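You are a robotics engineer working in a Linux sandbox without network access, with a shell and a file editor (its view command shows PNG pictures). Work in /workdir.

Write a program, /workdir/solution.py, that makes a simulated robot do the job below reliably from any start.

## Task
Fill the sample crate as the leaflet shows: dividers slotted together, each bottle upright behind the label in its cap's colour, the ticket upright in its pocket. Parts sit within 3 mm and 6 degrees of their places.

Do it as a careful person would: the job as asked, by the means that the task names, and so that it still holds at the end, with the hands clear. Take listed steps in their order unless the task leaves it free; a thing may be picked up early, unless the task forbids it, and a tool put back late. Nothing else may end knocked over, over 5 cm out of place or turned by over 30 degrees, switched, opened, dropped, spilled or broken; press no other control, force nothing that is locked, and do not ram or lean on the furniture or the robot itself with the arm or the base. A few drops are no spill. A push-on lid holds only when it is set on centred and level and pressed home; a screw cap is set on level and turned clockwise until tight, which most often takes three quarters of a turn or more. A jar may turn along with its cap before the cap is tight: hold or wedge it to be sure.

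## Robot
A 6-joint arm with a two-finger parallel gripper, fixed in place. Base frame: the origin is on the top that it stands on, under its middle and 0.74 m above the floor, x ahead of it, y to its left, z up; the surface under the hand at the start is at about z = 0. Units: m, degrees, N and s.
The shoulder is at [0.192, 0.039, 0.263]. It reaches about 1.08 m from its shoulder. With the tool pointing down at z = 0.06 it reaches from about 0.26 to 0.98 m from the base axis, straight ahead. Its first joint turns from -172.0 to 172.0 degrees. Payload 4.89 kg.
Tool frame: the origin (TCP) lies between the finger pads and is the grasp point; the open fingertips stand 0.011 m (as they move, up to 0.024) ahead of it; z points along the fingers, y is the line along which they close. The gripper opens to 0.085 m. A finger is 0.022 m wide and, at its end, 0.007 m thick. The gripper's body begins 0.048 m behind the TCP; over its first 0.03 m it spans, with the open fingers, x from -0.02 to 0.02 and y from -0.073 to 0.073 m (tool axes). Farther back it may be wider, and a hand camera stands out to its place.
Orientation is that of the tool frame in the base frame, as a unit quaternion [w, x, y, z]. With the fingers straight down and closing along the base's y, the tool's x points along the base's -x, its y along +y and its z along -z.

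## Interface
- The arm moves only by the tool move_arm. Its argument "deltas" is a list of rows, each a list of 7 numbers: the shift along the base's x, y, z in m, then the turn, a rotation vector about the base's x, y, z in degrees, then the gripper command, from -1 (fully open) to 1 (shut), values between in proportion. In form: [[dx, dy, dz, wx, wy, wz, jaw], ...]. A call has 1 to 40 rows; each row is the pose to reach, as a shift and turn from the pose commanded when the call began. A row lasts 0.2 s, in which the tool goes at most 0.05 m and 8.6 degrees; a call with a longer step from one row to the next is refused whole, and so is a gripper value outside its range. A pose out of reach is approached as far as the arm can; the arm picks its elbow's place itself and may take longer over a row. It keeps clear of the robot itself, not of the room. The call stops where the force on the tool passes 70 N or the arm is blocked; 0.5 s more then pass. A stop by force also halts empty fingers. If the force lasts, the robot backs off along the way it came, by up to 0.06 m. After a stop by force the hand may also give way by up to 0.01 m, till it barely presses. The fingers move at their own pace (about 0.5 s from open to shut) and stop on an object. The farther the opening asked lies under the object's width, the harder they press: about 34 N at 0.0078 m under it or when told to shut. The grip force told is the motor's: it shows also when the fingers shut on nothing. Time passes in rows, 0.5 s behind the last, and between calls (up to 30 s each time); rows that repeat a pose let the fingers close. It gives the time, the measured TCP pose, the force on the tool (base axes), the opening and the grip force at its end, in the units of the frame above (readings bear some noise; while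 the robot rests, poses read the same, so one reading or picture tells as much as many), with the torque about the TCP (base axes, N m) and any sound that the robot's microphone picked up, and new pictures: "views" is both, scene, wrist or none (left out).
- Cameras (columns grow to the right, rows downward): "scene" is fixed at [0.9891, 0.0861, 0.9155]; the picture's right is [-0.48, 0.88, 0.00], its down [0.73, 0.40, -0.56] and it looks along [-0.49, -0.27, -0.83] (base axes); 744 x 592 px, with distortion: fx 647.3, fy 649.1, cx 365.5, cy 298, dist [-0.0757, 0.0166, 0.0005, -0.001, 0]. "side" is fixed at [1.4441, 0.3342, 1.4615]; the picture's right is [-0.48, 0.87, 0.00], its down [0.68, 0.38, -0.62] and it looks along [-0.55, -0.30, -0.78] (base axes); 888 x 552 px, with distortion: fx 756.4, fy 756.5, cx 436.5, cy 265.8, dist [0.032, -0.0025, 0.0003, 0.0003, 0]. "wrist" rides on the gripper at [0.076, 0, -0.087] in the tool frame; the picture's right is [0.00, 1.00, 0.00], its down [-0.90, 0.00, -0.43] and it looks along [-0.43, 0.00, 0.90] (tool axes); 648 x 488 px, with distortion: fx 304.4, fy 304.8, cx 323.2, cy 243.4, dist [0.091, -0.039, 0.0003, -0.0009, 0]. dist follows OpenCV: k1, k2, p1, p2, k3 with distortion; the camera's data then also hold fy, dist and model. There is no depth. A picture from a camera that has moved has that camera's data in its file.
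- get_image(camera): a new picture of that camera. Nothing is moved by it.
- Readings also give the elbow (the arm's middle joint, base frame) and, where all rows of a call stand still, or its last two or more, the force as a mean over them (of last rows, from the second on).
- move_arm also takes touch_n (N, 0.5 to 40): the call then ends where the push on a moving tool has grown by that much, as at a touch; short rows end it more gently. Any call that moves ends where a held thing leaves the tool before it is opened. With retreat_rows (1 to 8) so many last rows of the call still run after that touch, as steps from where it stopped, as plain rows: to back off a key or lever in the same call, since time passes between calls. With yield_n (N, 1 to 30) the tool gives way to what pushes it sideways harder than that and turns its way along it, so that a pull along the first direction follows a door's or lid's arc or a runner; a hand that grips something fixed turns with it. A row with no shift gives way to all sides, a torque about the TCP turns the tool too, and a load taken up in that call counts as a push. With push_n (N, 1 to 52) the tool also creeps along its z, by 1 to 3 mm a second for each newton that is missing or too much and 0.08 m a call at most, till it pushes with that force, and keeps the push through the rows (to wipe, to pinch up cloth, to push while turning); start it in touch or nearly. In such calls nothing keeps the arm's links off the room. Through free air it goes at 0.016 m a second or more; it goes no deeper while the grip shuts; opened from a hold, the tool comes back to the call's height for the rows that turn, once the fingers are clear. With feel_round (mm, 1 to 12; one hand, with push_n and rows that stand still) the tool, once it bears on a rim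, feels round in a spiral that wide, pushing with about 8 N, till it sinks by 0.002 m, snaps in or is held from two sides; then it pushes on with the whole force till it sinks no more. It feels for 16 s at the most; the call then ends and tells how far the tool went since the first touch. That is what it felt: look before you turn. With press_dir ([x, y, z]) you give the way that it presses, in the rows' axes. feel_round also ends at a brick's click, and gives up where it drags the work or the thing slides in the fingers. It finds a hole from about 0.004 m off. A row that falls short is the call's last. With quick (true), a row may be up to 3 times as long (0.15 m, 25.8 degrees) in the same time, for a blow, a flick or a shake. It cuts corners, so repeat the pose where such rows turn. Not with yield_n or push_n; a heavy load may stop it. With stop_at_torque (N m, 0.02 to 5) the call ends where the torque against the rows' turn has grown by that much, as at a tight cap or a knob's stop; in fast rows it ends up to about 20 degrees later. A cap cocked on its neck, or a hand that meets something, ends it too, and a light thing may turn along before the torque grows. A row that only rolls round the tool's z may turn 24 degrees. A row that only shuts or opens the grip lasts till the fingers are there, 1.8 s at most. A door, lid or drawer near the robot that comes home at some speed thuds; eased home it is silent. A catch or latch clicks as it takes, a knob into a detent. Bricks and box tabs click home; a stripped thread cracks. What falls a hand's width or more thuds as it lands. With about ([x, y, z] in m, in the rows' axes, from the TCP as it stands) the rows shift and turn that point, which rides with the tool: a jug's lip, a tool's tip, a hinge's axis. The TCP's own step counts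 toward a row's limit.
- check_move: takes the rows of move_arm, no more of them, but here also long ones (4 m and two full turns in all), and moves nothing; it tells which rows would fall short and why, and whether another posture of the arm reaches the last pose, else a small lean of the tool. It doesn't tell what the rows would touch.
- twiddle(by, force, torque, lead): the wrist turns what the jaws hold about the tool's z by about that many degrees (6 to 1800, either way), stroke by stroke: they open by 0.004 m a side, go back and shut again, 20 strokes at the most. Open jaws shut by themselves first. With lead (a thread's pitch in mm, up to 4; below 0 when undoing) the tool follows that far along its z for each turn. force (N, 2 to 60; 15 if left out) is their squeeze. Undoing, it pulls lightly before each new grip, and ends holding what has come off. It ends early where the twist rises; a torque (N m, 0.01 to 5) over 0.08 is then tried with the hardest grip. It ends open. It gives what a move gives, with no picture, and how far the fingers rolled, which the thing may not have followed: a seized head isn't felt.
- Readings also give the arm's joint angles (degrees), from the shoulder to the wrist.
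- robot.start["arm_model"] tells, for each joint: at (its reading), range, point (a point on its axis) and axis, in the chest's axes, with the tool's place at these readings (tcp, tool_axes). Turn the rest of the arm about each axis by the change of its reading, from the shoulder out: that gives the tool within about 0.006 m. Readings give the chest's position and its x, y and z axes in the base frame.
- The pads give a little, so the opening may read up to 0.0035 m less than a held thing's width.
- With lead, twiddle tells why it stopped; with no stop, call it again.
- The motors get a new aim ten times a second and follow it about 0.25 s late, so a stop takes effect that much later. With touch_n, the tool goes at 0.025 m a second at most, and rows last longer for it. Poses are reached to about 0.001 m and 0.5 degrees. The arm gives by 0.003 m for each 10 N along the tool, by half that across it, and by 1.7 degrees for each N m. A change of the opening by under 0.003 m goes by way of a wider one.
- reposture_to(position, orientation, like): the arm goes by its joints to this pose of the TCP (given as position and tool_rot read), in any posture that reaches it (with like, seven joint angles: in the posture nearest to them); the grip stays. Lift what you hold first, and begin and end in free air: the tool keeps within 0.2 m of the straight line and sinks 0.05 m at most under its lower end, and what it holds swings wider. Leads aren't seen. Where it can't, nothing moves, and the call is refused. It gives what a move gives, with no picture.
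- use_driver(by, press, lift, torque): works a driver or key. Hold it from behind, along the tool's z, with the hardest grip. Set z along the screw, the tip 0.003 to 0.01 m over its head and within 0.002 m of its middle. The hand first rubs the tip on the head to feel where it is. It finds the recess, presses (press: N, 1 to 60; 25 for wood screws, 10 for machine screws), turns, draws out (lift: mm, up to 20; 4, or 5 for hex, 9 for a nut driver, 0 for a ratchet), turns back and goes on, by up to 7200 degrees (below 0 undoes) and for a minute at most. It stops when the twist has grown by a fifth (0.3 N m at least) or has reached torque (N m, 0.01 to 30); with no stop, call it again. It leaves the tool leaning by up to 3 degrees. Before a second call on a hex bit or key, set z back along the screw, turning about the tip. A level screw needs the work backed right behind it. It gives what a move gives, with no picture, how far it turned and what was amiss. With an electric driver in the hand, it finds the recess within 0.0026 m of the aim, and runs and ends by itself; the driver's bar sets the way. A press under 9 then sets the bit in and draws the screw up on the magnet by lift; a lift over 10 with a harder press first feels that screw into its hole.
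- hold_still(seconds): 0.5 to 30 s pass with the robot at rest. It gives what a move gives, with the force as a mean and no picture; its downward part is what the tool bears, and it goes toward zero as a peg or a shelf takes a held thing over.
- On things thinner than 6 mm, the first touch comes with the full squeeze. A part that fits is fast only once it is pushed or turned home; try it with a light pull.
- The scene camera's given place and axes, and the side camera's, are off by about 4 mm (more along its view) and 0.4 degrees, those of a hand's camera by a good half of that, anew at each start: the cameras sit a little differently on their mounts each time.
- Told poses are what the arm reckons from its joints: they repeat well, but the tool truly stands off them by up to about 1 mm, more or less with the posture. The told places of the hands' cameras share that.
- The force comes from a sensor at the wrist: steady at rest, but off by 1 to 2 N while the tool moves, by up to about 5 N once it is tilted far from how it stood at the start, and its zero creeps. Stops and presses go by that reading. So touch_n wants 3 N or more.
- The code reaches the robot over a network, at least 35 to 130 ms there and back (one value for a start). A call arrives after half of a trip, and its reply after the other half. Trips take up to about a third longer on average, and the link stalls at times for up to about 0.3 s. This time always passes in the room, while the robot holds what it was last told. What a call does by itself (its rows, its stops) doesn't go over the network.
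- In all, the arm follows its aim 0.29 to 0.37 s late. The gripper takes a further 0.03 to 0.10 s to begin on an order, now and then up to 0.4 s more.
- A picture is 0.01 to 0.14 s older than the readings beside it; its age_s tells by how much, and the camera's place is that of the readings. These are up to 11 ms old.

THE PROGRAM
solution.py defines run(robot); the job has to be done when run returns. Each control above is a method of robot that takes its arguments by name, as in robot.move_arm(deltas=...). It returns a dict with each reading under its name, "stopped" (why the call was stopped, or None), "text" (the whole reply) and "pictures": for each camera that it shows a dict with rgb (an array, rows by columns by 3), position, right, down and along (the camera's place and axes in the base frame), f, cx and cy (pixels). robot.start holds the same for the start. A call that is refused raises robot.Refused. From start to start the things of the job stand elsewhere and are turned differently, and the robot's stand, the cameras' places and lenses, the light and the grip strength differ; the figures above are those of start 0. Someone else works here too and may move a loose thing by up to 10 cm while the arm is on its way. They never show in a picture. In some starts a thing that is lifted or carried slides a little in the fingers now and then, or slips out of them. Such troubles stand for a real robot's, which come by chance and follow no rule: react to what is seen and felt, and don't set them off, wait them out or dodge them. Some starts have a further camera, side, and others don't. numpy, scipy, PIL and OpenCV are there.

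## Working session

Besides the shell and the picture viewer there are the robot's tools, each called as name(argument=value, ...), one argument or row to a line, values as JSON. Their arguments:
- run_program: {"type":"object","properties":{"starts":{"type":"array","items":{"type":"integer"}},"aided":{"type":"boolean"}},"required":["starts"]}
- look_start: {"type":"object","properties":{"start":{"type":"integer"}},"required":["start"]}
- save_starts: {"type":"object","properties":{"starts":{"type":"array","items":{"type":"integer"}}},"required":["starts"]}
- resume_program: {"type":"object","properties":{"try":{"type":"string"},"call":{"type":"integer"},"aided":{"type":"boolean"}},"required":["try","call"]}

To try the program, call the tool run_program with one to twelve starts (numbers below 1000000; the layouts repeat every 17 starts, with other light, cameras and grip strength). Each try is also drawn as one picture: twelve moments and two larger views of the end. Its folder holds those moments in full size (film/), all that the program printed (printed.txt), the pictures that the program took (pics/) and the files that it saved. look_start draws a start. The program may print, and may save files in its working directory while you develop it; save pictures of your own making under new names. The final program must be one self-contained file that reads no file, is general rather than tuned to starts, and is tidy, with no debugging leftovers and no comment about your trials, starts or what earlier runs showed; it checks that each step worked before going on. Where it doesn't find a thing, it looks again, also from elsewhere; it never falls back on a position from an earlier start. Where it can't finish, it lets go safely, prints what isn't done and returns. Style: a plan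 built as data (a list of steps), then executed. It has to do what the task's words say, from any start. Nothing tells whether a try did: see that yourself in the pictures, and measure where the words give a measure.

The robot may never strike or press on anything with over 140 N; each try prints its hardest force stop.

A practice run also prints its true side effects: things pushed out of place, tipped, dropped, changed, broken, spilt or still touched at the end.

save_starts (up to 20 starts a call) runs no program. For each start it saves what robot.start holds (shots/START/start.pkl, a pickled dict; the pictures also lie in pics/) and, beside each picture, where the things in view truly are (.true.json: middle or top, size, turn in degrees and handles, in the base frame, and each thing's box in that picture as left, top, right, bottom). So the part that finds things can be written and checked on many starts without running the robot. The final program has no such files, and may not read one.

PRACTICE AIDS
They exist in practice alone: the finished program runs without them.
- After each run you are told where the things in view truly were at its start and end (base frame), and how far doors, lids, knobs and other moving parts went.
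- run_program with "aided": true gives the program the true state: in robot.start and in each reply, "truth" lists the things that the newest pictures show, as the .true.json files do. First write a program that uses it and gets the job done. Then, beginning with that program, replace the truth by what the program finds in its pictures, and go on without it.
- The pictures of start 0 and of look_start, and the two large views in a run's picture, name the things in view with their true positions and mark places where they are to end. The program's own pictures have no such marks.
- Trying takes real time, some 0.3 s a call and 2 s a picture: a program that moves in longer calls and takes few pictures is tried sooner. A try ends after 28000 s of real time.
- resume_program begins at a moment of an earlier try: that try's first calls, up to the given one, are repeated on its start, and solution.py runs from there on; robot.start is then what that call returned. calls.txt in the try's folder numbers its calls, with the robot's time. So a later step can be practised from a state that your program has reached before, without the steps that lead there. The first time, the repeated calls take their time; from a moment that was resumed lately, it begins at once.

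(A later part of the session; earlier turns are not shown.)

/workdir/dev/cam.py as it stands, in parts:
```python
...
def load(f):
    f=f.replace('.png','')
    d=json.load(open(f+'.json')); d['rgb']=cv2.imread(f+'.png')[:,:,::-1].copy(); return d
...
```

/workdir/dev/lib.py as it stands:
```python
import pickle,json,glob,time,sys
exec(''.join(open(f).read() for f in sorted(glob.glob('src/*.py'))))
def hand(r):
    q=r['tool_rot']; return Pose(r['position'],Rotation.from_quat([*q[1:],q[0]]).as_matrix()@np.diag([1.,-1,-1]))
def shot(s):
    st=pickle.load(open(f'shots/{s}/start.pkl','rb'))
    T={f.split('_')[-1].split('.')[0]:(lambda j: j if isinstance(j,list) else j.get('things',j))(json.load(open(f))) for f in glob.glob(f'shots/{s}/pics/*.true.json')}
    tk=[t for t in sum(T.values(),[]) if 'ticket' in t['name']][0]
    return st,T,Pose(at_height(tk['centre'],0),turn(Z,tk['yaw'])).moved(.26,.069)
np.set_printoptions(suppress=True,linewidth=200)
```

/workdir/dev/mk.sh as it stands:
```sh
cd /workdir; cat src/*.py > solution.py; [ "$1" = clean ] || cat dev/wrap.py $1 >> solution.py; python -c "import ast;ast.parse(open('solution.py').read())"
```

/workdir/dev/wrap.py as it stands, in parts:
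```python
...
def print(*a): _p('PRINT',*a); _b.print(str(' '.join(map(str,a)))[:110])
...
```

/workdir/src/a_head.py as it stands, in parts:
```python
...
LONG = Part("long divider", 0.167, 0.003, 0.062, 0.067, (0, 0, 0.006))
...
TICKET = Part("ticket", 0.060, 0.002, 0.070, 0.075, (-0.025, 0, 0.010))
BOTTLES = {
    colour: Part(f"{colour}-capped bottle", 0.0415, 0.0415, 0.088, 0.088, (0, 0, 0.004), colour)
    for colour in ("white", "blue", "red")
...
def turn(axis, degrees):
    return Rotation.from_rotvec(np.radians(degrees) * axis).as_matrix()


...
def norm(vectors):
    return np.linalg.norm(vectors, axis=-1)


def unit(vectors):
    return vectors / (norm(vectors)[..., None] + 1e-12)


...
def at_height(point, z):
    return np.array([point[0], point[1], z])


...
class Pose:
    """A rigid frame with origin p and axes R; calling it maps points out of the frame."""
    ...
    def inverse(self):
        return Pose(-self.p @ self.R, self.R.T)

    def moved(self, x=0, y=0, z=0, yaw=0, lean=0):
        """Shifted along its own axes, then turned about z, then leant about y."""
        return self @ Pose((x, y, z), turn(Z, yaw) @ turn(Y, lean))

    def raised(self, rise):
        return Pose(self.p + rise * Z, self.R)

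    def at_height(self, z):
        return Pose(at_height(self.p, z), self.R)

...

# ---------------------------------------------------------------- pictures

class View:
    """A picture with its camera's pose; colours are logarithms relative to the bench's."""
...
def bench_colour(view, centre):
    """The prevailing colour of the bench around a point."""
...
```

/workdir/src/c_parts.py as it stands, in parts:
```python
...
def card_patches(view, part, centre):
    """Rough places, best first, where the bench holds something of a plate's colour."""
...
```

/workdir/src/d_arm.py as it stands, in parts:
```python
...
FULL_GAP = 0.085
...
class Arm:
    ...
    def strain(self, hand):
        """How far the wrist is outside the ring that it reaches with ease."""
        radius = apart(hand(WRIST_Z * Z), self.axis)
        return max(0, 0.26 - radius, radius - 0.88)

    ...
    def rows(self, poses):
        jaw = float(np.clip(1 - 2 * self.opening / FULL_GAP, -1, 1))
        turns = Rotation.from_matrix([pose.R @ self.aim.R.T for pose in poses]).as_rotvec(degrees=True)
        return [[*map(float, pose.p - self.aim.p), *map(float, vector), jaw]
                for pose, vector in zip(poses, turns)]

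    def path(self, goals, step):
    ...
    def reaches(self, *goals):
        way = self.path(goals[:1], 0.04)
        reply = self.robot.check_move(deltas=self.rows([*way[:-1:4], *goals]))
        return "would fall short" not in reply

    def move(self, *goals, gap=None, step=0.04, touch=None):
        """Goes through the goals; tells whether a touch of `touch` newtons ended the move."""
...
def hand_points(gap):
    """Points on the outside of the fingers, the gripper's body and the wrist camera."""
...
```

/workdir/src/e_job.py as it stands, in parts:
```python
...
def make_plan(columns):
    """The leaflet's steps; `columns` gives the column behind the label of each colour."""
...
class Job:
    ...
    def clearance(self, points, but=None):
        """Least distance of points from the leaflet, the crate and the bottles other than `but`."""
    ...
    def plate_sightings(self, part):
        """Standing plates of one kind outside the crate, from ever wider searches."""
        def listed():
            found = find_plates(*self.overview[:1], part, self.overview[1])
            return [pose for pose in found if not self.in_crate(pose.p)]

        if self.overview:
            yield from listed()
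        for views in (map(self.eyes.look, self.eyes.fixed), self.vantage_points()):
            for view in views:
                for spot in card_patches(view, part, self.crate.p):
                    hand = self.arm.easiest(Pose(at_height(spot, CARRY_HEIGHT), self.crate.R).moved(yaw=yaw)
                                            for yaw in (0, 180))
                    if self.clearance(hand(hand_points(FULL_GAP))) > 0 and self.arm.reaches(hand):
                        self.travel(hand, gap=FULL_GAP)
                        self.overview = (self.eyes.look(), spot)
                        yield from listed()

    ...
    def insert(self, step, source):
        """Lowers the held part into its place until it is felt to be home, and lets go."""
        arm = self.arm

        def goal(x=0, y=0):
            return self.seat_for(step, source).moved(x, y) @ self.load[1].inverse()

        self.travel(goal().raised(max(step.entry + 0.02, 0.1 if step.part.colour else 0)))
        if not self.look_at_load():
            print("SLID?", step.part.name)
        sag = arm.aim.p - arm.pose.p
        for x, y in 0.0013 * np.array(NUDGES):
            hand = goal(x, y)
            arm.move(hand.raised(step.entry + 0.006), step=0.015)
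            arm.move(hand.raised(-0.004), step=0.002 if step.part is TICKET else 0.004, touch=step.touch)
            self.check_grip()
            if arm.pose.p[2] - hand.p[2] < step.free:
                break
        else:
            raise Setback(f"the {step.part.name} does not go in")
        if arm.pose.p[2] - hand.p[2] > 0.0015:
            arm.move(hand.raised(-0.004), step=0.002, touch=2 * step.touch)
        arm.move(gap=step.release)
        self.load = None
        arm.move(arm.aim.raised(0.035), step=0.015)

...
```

```bash
cd /workdir; grep -v "^ " runs/007_start12/log.txt | sed "s/-capped bottle//; s/np.True_/T/; s/'//g" | cut -c1-150; echo; grep -v "^ " runs/007_start3/log.txt | grep -v bottle | sed "s/-capped bottle//; s/np.True_/T/; s/'//g"| cut -c1-150; grep -c check_move runs/007_start3/log.txt;  grep "fall short" runs/007_start3/log.txt | cut -c1-190 | awk 'NR%14==1'
```

```text
SURVEY ({red: 0.057, blue: 0.0, white: -0.057}, array([ 0.9,  1.6, -0.7]), array([-0.11,  0.09, -0.29]), [ 0.5 -0.4 56. ] yaw -0.0 tilt 0)
LOOK_AT_LOAD (long divider, True, array([-0.1, -0.2, -0.4]), 0.01, true, [-0.5 -0.4 -0. ] yaw -0.0 tilt 0, crate, [ 0.7 -0.2 56. ] yaw -0.0 tilt 0)
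MISPLACEMENT (long divider, 0.3, true, [ 1.1 -0.8 -0. ] yaw -0.0 tilt 0)
LOOK_AT_LOAD (long divider, True, array([-0.4, -0.4, -0.1]), -0.09, true, [ 0.  -0.1 -0.3] yaw -0.1 tilt 0, crate, [ 0.6 -0.2 56. ] yaw -0.0 tilt 0)
MISPLACEMENT (long divider, 0.1, true, [ 1.1  0.2 -0. ] yaw -0.0 tilt 0)
LOOK_AT_LOAD (short divider, True, array([-1.3,  0. , -0.5]), -0.1, true, [0.3 0.9 1.5] yaw -0.1 tilt 0, crate, [ 0.5 -0.8 56. ] yaw 0.0 tilt 0)
MISPLACEMENT (short divider, 0.0, true, [-0.4 -0.3  0. ] yaw 0.0 tilt 0)
LOOK_AT_LOAD (short divider, True, array([-0.7, -0.3, -0.3]), -0.14, true, [1.3 1.1 0.1] yaw 0.1 tilt 0, crate, [ 0.6 -0.7 56. ] yaw -0.1 tilt 0)
MISPLACEMENT (short divider, 0.3, true, [ 0.3 -1.2  0. ] yaw -0.0 tilt 0)
LOOK_AT_LOAD (white, T, array([-0. ,  0. , -0.9]), 0.0, true, [-1.4 -0.2 -0.2] yaw -54.2 tilt 0, crate, [ 0.1 -0.7 56. ] yaw -0.0 tilt 0)
MISPLACEMENT (white, 1.2, true, [1.3 1.6 0. ] yaw -11.0 tilt 0)
LOOK_AT_LOAD (white, T, array([ 0.1,  0. , -0.3]), -0.0, true, [-0.3  0.  -0.3] yaw -65.3 tilt 0, crate, [ 0.  -0.8 56. ] yaw -0.0 tilt 0)
MISPLACEMENT (white, 0.9, true, [2.2 0.6 0. ] yaw -22.0 tilt 0)
LOOK_AT_LOAD (white, T, array([ 0.2,  0. , -0.6]), 0.0, true, [-0.8 -0.   0.9] yaw 87.1 tilt 0, crate, [-0.  -0.1 56. ] yaw -0.1 tilt 0)
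MISPLACEMENT (white, 0.9, true, [ 2.4 -0.5  0. ] yaw -50.0 tilt 0)
LOOK_AT_LOAD (blue, T, array([-0.1,  0. , -0.1]), -0.0, true, [-1.3  0.6 -0.4] yaw 37.7 tilt 0, crate, [ 0.6 -0.6 56. ] yaw -0.0 tilt 0)
MISPLACEMENT (blue, 0.7, true, [1.1 0.6 0. ] yaw 81.0 tilt 0)
LOOK_AT_LOAD (blue, T, array([-0.1,  0. , -0.9]), -0.0, true, [-0.8  0.2  0. ] yaw 14.2 tilt 1, crate, [ 0.6 -0.5 56. ] yaw -0.1 tilt 0)
MISPLACEMENT (blue, 0.8, true, [1.3 0.4 0. ] yaw 56.9 tilt 0)
LOOK_AT_LOAD (blue, T, array([ 0.3,  0. , -0.7]), 0.0, true, [-0.7  0.4  0.8] yaw 29.0 tilt 0, crate, [ 0.7  0.2 56. ] yaw -0.1 tilt 0)
MISPLACEMENT (blue, 0.7, true, [ 1.2 -0.4  0. ] yaw 71.9 tilt 0)
LOOK_AT_LOAD (red, T, array([ 0.6,  0. , -0.4]), -0.0, true, [-0.8 -0.4 -0.3] yaw 63.1 tilt 0, crate, [ 0.2 -0.7 56. ] yaw 0.0 tilt 0)
MISPLACEMENT (red, 0.4, true, [1.2 0.5 0. ] yaw -74.1 tilt 0)
LOOK_AT_LOAD (red, T, array([ 0.6,  0. , -0.3]), -0.0, true, [-1.  -0.1  0.4] yaw 41.7 tilt 0, crate, [ 0.6 -0.5 56. ] yaw -0.2 tilt 0)
MISPLACEMENT (red, 0.6, true, [1.3 0.2 0. ] yaw 84.9 tilt 0)
LOOK_AT_LOAD (red, T, array([ 0.6,  0. , -0.2]), 0.0, true, [-1.1  0.8  0. ] yaw -50.1 tilt 0, crate, [ 0.8  0.4 56. ] yaw -0.2 tilt 0)
MISPLACEMENT (red, 0.3, true, [1.  0.4 0. ] yaw -7.1 tilt 0)
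LOOK_AT_LOAD (ticket, True, array([ 0.1, -0.6,  0.1]), 0.23, true, [-1.   0.9  0.1] yaw -0.2 tilt 0, crate, [ 0.5 -0.4 56. ] yaw -0.0 tilt 0)
MISPLACEMENT (ticket, 0.3, true, [ 0.1 -1.9  0. ] yaw -0.1 tilt 0)
REAL 501 cpu 15

SURVEY ({red: 0.057, blue: 0.0, white: -0.057}, array([-0.5,  1.3,  0. ]), array([ 0.19, -0.24, -0.34]), [ 0.2 -0.8 56. ] yaw -0.1 tilt 0)
LOOK_AT_LOAD (long divider, True, array([ 0.5, -0.2, -0.1]), 0.13, true, [ 0.5 -0.1 -0.3] yaw -0.3 tilt 0, crate, [-0.4 -0.8 56. ] yaw -0.1 tilt 0)
MISPLACEMENT (long divider, 0.1, true, [ 0.7 -0.4  0. ] yaw -0.2 tilt 0)
LOOK_AT_LOAD (long divider, True, array([ 0. , -0. ,  0.2]), 0.18, true, [0.8 0.  0.1] yaw -0.3 tilt 0, crate, [-0.2 -0.9 56. ] yaw -0.2 tilt 0)
MISPLACEMENT (long divider, 0.2, true, [ 1.1 -0.7  0. ] yaw -0.2 tilt 0)
LOOK_AT_LOAD (short divider, True, array([-0.1, -1.2, -0.3]), 0.35, true, [1.5 0.5 1.1] yaw -0.6 tilt 0, crate, [ 0.2 -1.7 56. ] yaw -0.2 tilt 0)
MISPLACEMENT (short divider, 0.1, true, [-0.8  0.4  0. ] yaw -0.1 tilt 0)
LOOK_AT_LOAD (short divider, True, array([-0.5, -0.9,  0. ]), 0.2, true, [ 1.6  0.8 -0.1] yaw -0.3 tilt 0, crate, [-0.  -1.3 56. ] yaw -0.1 tilt 0)
MISPLACEMENT (short divider, 0.2, true, [-1.3 -0.2  0. ] yaw -0.2 tilt 0)
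LOOK_AT_LOAD (ticket, True, array([ 0.1, -0.3,  0.3]), -0.17, true, [-0.5  0.1  0.1] yaw -0.1 tilt 0, crate, [ 0.1  0.  56. ] yaw -0.2 tilt 0)
MISPLACEMENT (ticket, 1.7, true, [0.2 0.9 0. ] yaw -0.2 tilt 0)
REAL 490 cpu 17
105
  21 check_move  {'would fall short': 'row 7 (row 7: joint 6 at its end (1 is at the shoulder); short by 0.013 m and 159.0 degrees; another posture of the arm reaches the last pose)'}
  178 check_move  {'would fall short': "row 6 (row 6: the arm would meet the robot's body; short by 0.02 m and 0.0 degrees; no clear posture reaches the last pose from here; it does with the
  192 check_move  {'would fall short': "row 5 (row 5: the arm would meet the robot's body; short by 0.02 m and 0.0 degrees; no clear posture reaches the last pose from here; it does with the
  206 check_move  {'would fall short': "row 7 (row 7: the arm would meet the robot's body; short by 0.02 m and 0.0 degrees; no clear posture reaches the last pose from here; it does with the
  277 check_move  {'would fall short': "row 7 (row 7: the arm would meet the robot's body; short by 0.005 m and 0.0 degrees; no clear posture reaches the last pose from here; it does with th
  291 check_move  {'would fall short': "row 6 (row 6: the arm would meet the robot's body; short by 0.005 m and 0.0 degrees; no clear posture reaches the last pose from here; it does with th
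  305 check_move  {'would fall short': "row 8 (row 8: the arm would meet the robot's body; short by 0.003 m and 0.0 degrees; no clear posture reaches the last pose from here; it does with th
```

View /workdir/runs/007_start3/film.png

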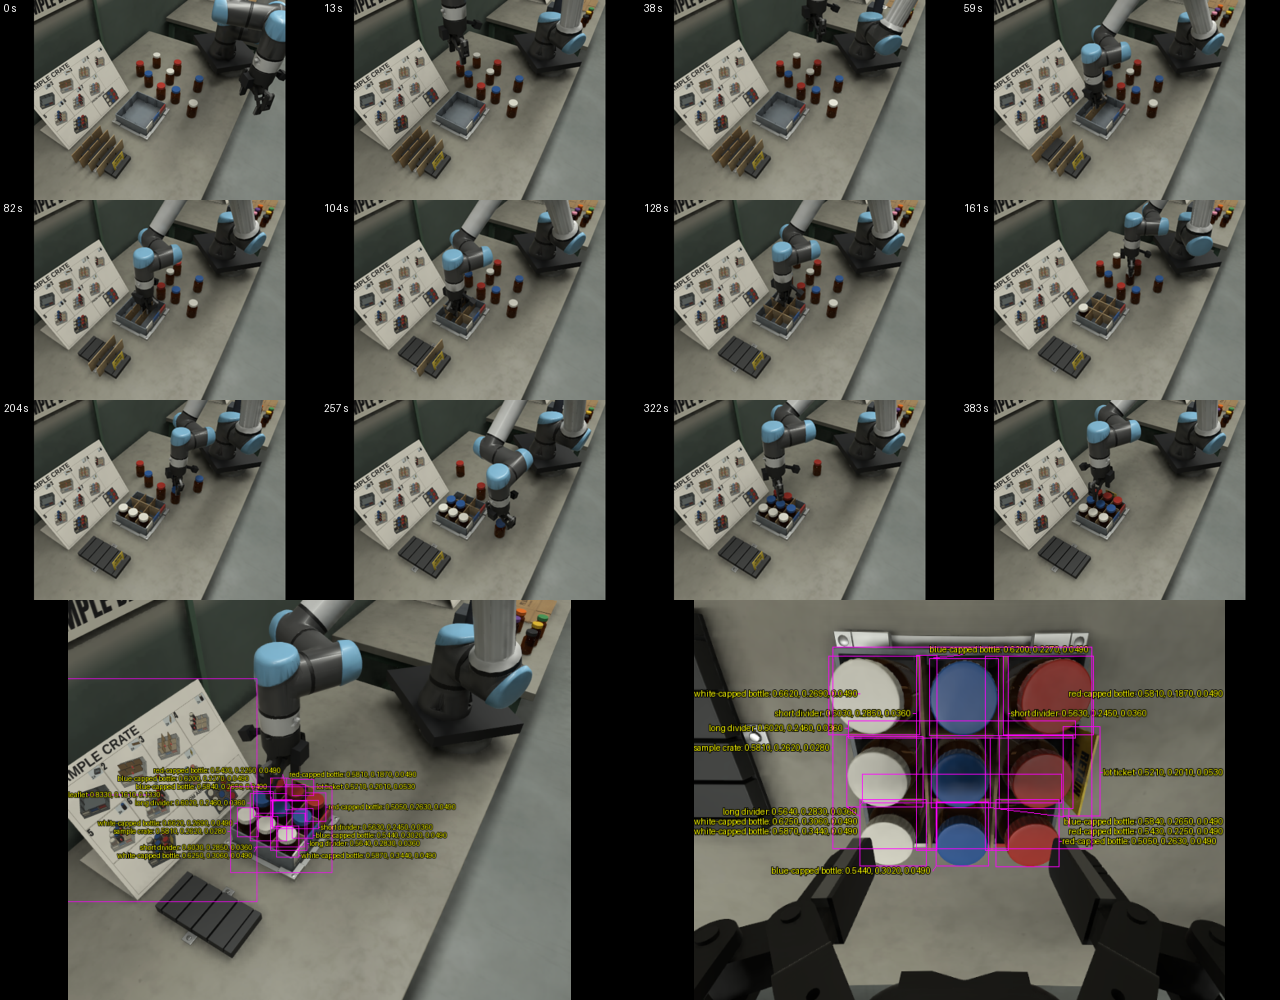

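```bash
cd /workdir; ls src; sed -n 18,34p runs/007_start3/log.txt | cut -c1-130; python - <<'E'
import pickle
L=pickle.load(open('runs/007_start3/log.pkl','rb'))['log']
prev=None
for n,k,r in L:
    if k=='check_move':
        t=r.get('would fall short')
        if t and not prev: print(n,t[:330])
        prev=t
E
grep -A4 "in reach" runs/007_start3/log.txt | grep -E "^  (2[0-9][0-9]|3[01][0-9]) " | cut -c1-120 | head -24
```

```text
a_head.py
b_crate.py
c_parts.py
d_arm.py
e_job.py
  18 29.7 4  [0.5686 0.196  0.26  ] J7 141.8 0.0851 [0.5, -0.4, -0.1]  
  19 get_image wrist {'taken': ''}
SURVEY ({'red': 0.057, 'blue': 0.0, 'white': -0.057}, array([-0.5,  1.3,  0. ]), array([ 0.19, -0.24, -0.34]), '[ 0.2 -0.8 56. ] y
  20 get_image scene {'taken': ''}
  21 check_move  {'would fall short': 'row 7 (row 7: joint 6 at its end (1 is at the shoulder); short by 0.013 m and 159.0 degrees
  22 get_image side {'taken': ''}
  23 check_move  {'would fall short': 'row 7 (row 7: joint 6 at its end (1 is at the shoulder); short by 0.013 m and 160.0 degrees
  24 check_move  {'every row is in reach': ''}
  25 37.7 21  [0.4071 0.1586 0.3503] J7 -1.4 0.0851 [0.3, 0.4, 0.2]  
  26 38.5 1  [0.4072 0.1584 0.3504] J7 -1.4 0.0851 [0.4, 0.6, -0.2]  
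  27 get_image wrist {'taken': ''}
  28 check_move  {'every row is in reach': ''}
  29 43.3 16  [0.7843 0.3852 0.1997] J7 -26.5 0.0851 [0.3, -0.5, 0.6]  
  30 get_image wrist {'taken': ''}
  31 45.4 4  [0.8037 0.4141 0.1268] J7 -25.0 0.0301 [0.5, 0.1, 0.4]  
  32 get_image wrist {'taken': ''}
  33 46.6 2  [0.8038 0.414  0.1009] J7 -25.0 0.02 [0.4, 0.6, 0.7]  
21 row 7 (row 7: joint 6 at its end (1 is at the shoulder); short by 0.013 m and 159.0 degrees; another posture of the arm reaches the last pose)
166 row 5 (row 5: the arm would meet the robot's body; short by 0.02 m and 0.0 degrees; no clear posture reaches the last pose from here; it does with the tool turned by [-15.0, 0.0, 0.0] degrees about the base axes)
267 row 6 (row 6: the arm would meet the robot's body; short by 0.005 m and 0.0 degrees; no clear posture reaches the last pose from here; it does with the tool turned by [-11.0, 11.0, 0.0] degrees about the base axes)
  210 check_move  {'every row is in reach': ''}
  211 244.1 12  [0.2637 0.1608 0.1522] J7 6.0 0.0625 [0.2, 0.9, 0.8]  
  212 get_image wrist {'taken': ''}
  213 245.3 2  [0.2612 0.1613 0.1197] J7 6.2 0.0625 [0.4, 0.3, 0.3]  
  214 247.1 1 6 [0.2605 0.1617 0.0922] J7 6.3 0.0625 [0.3, 0.1, 0.2]  
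  217 check_move  {'every row is in reach': ''}
  218 253.5 13  [0.4416 0.4054 0.112 ] J7 2.5 0.0409 [0.3, 0.4, 0.0]  
  219 255.9 11 5 [0.4417 0.4054 0.0927] J7 2.5 0.0409 [0.5, 0.9, 1.2] stopped in row 9: the force on the tool changed by
  220 257.0 1  [0.4417 0.4054 0.0927] J7 2.5 0.0704 [0.4, 0.7, 0.6]  
  221 258.1 2  [0.4491 0.4095 0.1423] J7 2.5 0.0704 [0.2, 0.5, 0.2]  
  222 check_move  {'every row is in reach': ''}
  223 260.1 6  [0.4423 0.4057 0.1518] J7 2.8 0.0625 [-0.1, 0.5, 0.4]  
  224 get_image wrist {'taken': ''}
  225 261.3 2  [0.4428 0.4064 0.1197] J7 2.8 0.0625 [0.6, 0.0, 0.4]  
  226 263.1 1 6 [0.4421 0.406  0.092 ] J7 2.8 0.0625 [0.3, 0.2, 0.7]  
  237 check_move  {'every row is in reach': ''}
  238 280.2 8  [0.4635 0.1665 0.1519] J7 4.3 0.0625 [0.4, 0.2, 0.4]  
  239 get_image wrist {'taken': ''}
  240 281.4 2  [0.464  0.1677 0.1203] J7 4.5 0.0625 [0.3, 0.7, 0.7]  
  241 283.2 1 6 [0.4633 0.1679 0.0923] J7 4.5 0.0625 [0.4, 0.0, 0.8]  
  252 check_move  {'every row is in reach': ''}
  253 301.2 13  [ 0.5283 -0.0348  0.1521] J7 9.4 0.0625 [0.4, 0.2, 0.5]  
  254 get_image wrist {'taken': ''}
  255 302.4 2  [ 0.529 -0.034  0.12 ] J7 9.5 0.0625 [0.2, 0.2, 0.6]  
```

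```bash
cd /workdir; cat > dev/u5.py <<'E'
from lib import *
for s in range(17):
    st,T,C=shot(s); out=f'{s}'
    for c,p in st['pictures'].items():
        if c=='wrist': continue
        v=View(p,bench=bench_colour(View(p),C.p))
        for part in (LONG,TICKET): out+=' | '+str([np.round(C.inverse()(q)[:2]*100).astype(int).tolist() for q in card_patches(v,part,C.p)]).replace(' ','')
    print(out)
E
python dev/u5.py
```

```text
0 | [[-24,5],[-3,40]] | [[-26,-6]] | [[-24,6],[-32,-7]] | [[-26,-6]]
1 | [[-26,5],[-15,37]] | [[-25,-7]] | [[-24,5],[-30,-9]] | [[-23,-8],[22,4]]
2 | [[-25,5],[1,41]] | [[-26,-8]] | [[-24,5],[-32,-8]] | [[-26,-8]]
3 | [[-24,4],[-1,44]] | [[-27,-7]] | [[-25,3],[1,38]] | [[-25,-7],[30,8]]
4 | [[-24,4],[9,42]] | [[-27,-6]] | [[-24,5],[-32,-8]] | [[-26,-7]]
5 | [[-24,5],[19,38]] | [[-26,-6]] | [[-24,5],[-32,-8]] | [[-27,-8]]
6 | [[-24,4],[5,39]] | [[-27,-9],[23,-4]] | [[-24,6],[-30,-8]] | [[-26,-6]]
7 | [[-24,5],[-1,35]] | [[-26,-7]] | [[-24,4],[-33,-8]] | [[-26,-8]]
8 | [[-25,4],[-27,-11]] | [[-24,-8],[29,-2]] | [[-24,4],[-33,42]] | [[-24,-7],[16,-13]]
9 | [[-23,5],[-20,45]] | [[-22,-7]] | [[-24,5],[-33,-7]] | [[-25,-7],[18,-15]]
10 | [[-24,5],[-32,-8]] | [[-25,-8]] | [[-25,4],[-33,-9]] | [[-27,-7]]
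11 | [[-24,4],[11,38]] | [[-27,-6],[27,10]] | [[-25,5],[-33,-8]] | [[-25,-8]]
12 | [[-24,5],[-23,-10]] | [[-23,-7]] | [[-24,5],[-27,41]] | [[-25,-7]]
13 | [[-24,4],[-12,36]] | [[-24,-7]] | [[-26,5],[-18,-8]] | [[-24,-7]]
14 | [[-25,5],[0,44]] | [[-27,-7],[16,-10]] | [[-25,5],[1,39]] | [[-26,-8],[17,-10]]
15 | [[-25,4],[17,44]] | [[-27,-8],[38,5]] | [[-25,6],[-15,39]] | [[-24,-6]]
16 | [[-25,6],[-16,44]] | [[-25,-6]] | [[-25,4],[1,46]] | [[-27,-7]]
```

```bash
cd /workdir; python - <<'E'
s=open('src/d_arm.py').read()
s=s.replace('''        turns = Rotation.from_matrix([pose.R @ self.aim.R.T for pose in poses]).as_rotvec(degrees=True)
        return [[*map(float, pose.p - self.aim.p), *map(float, vector), jaw]
                for pose, vector in zip(poses, turns)]
''','''        rows, last = [], np.zeros(3)
        for pose in poses:
            vector = Rotation.from_matrix(pose.R @ self.aim.R.T).as_rotvec(degrees=True)
            other_way = vector - 360 * unit(vector)
            last = vector if norm(vector - last) <= norm(other_way - last) else other_way
            rows.append([*map(float, pose.p - self.aim.p), *map(float, last), jaw])
        return rows
''').replace("0.26 - radius","0.29 - radius")
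open('src/d_arm.py','w').write(s)
s=open('src/e_job.py').read()
s=s.replace('''        sag = arm.aim.p - arm.pose.p
''','').replace('''            arm.move(hand.raised(step.entry + 0.006), step=0.015)
''','''            arm.move(hand.raised(step.entry + 0.008), step=0.015)
            foot = self.load[1](-step.part.height * Z)
            hand = Pose(hand.p + at_height(arm.aim(foot) - arm.pose(foot), 0), hand.R)
            arm.move(hand.raised(step.entry + 0.004))
''').replace("if self.clearance(hand(hand_points(FULL_GAP))) > 0 and self.arm.reaches(hand):","if self.leaflet.inverse()(spot)[1] < 0.03 and self.arm.reaches(hand):")
open('src/e_job.py','w').write(s)
E
cat > dev/ev.py <<'E'
from lib import *
import re
def things(r): return r.get('truth') or []
for d in sorted(glob.glob(f'runs/{sys.argv[1]}_*'),key=lambda d:int(re.findall(r'\d+',d)[1])):
    D=pickle.load(open(d+'/log.pkl','rb')); L=D['log']; txt=open(d+'/log.txt').read()
    T=[things(r) for n,k,r in L if things(r)][-1]
    c=[t for t in T if 'crate' in t['name']][0]; C=Pose(at_height(c['centre'],0),turn(Z,c['yaw'])).moved(-.0035)
    worst={}
    for st in make_plan(dict(white=-.057,blue=0,red=.057)):
        P=C@st.place; m=P.p-st.part.height/2*Z
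        e=min([(norm(t['centre']-m),t['tilt']) for t in T if st.part.name in t['name']] or [(9,0)])
        k=st.part.name.split()[-1][:3]; w=worst.get(k,(0,0)); worst[k]=(max(w[0],round(float(e[0])*1000,1)),max(w[1],e[1]))
    ev=[]; prev=None
    for n,k,r in L:
        if k=='check_move' or not things(r): continue
        H=hand(r)
        if r['grasp_force']>10 and r['finger_gap']>.001:
            t=min([t for t in things(r) if ('bottle' in t['name'])==(r['finger_gap']>.02) and 'crate' not in t['name']] or things(r),key=lambda t:norm(H.inverse()(t['centre'])-[0,0,-.04])); q=H.inverse()(t['centre'])
            if prev is not None and norm(q-prev)>.0022: ev.append(f"slide#{n} {t['name'][:9]} {np.round((q-prev)*1000)} tilt{t['tilt']}")
            prev=q
        else: prev=None
    print(d[9:],worst,'t',L[-1][2].get('time'),'n',len(L),'chk',txt.count('fall short'),re.findall('REAL (\d+)',txt),*ev[:6],*[l[6:70] for l in txt.splitlines() if l.startswith('PRINT')][:6],'THUD' if 'thud' in txt else '',sep=' ')
E
sh dev/mk.sh; python -W ignore dev/ev.py 007
```

```text
Traceback (most recent call last):
  File "/workdir/dev/ev.py", line 16, in <module>
    H=hand(r)
  File "/workdir/dev/lib.py", line 4, in hand
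    q=r['tool_rot']; return Pose(r['position'],Rotation.from_quat([*q[1:],q[0]]).as_matrix()@np.diag([1.,-1,-1]))
      ~^^^^^^^^^^^^
KeyError: 'tool_rot'
```

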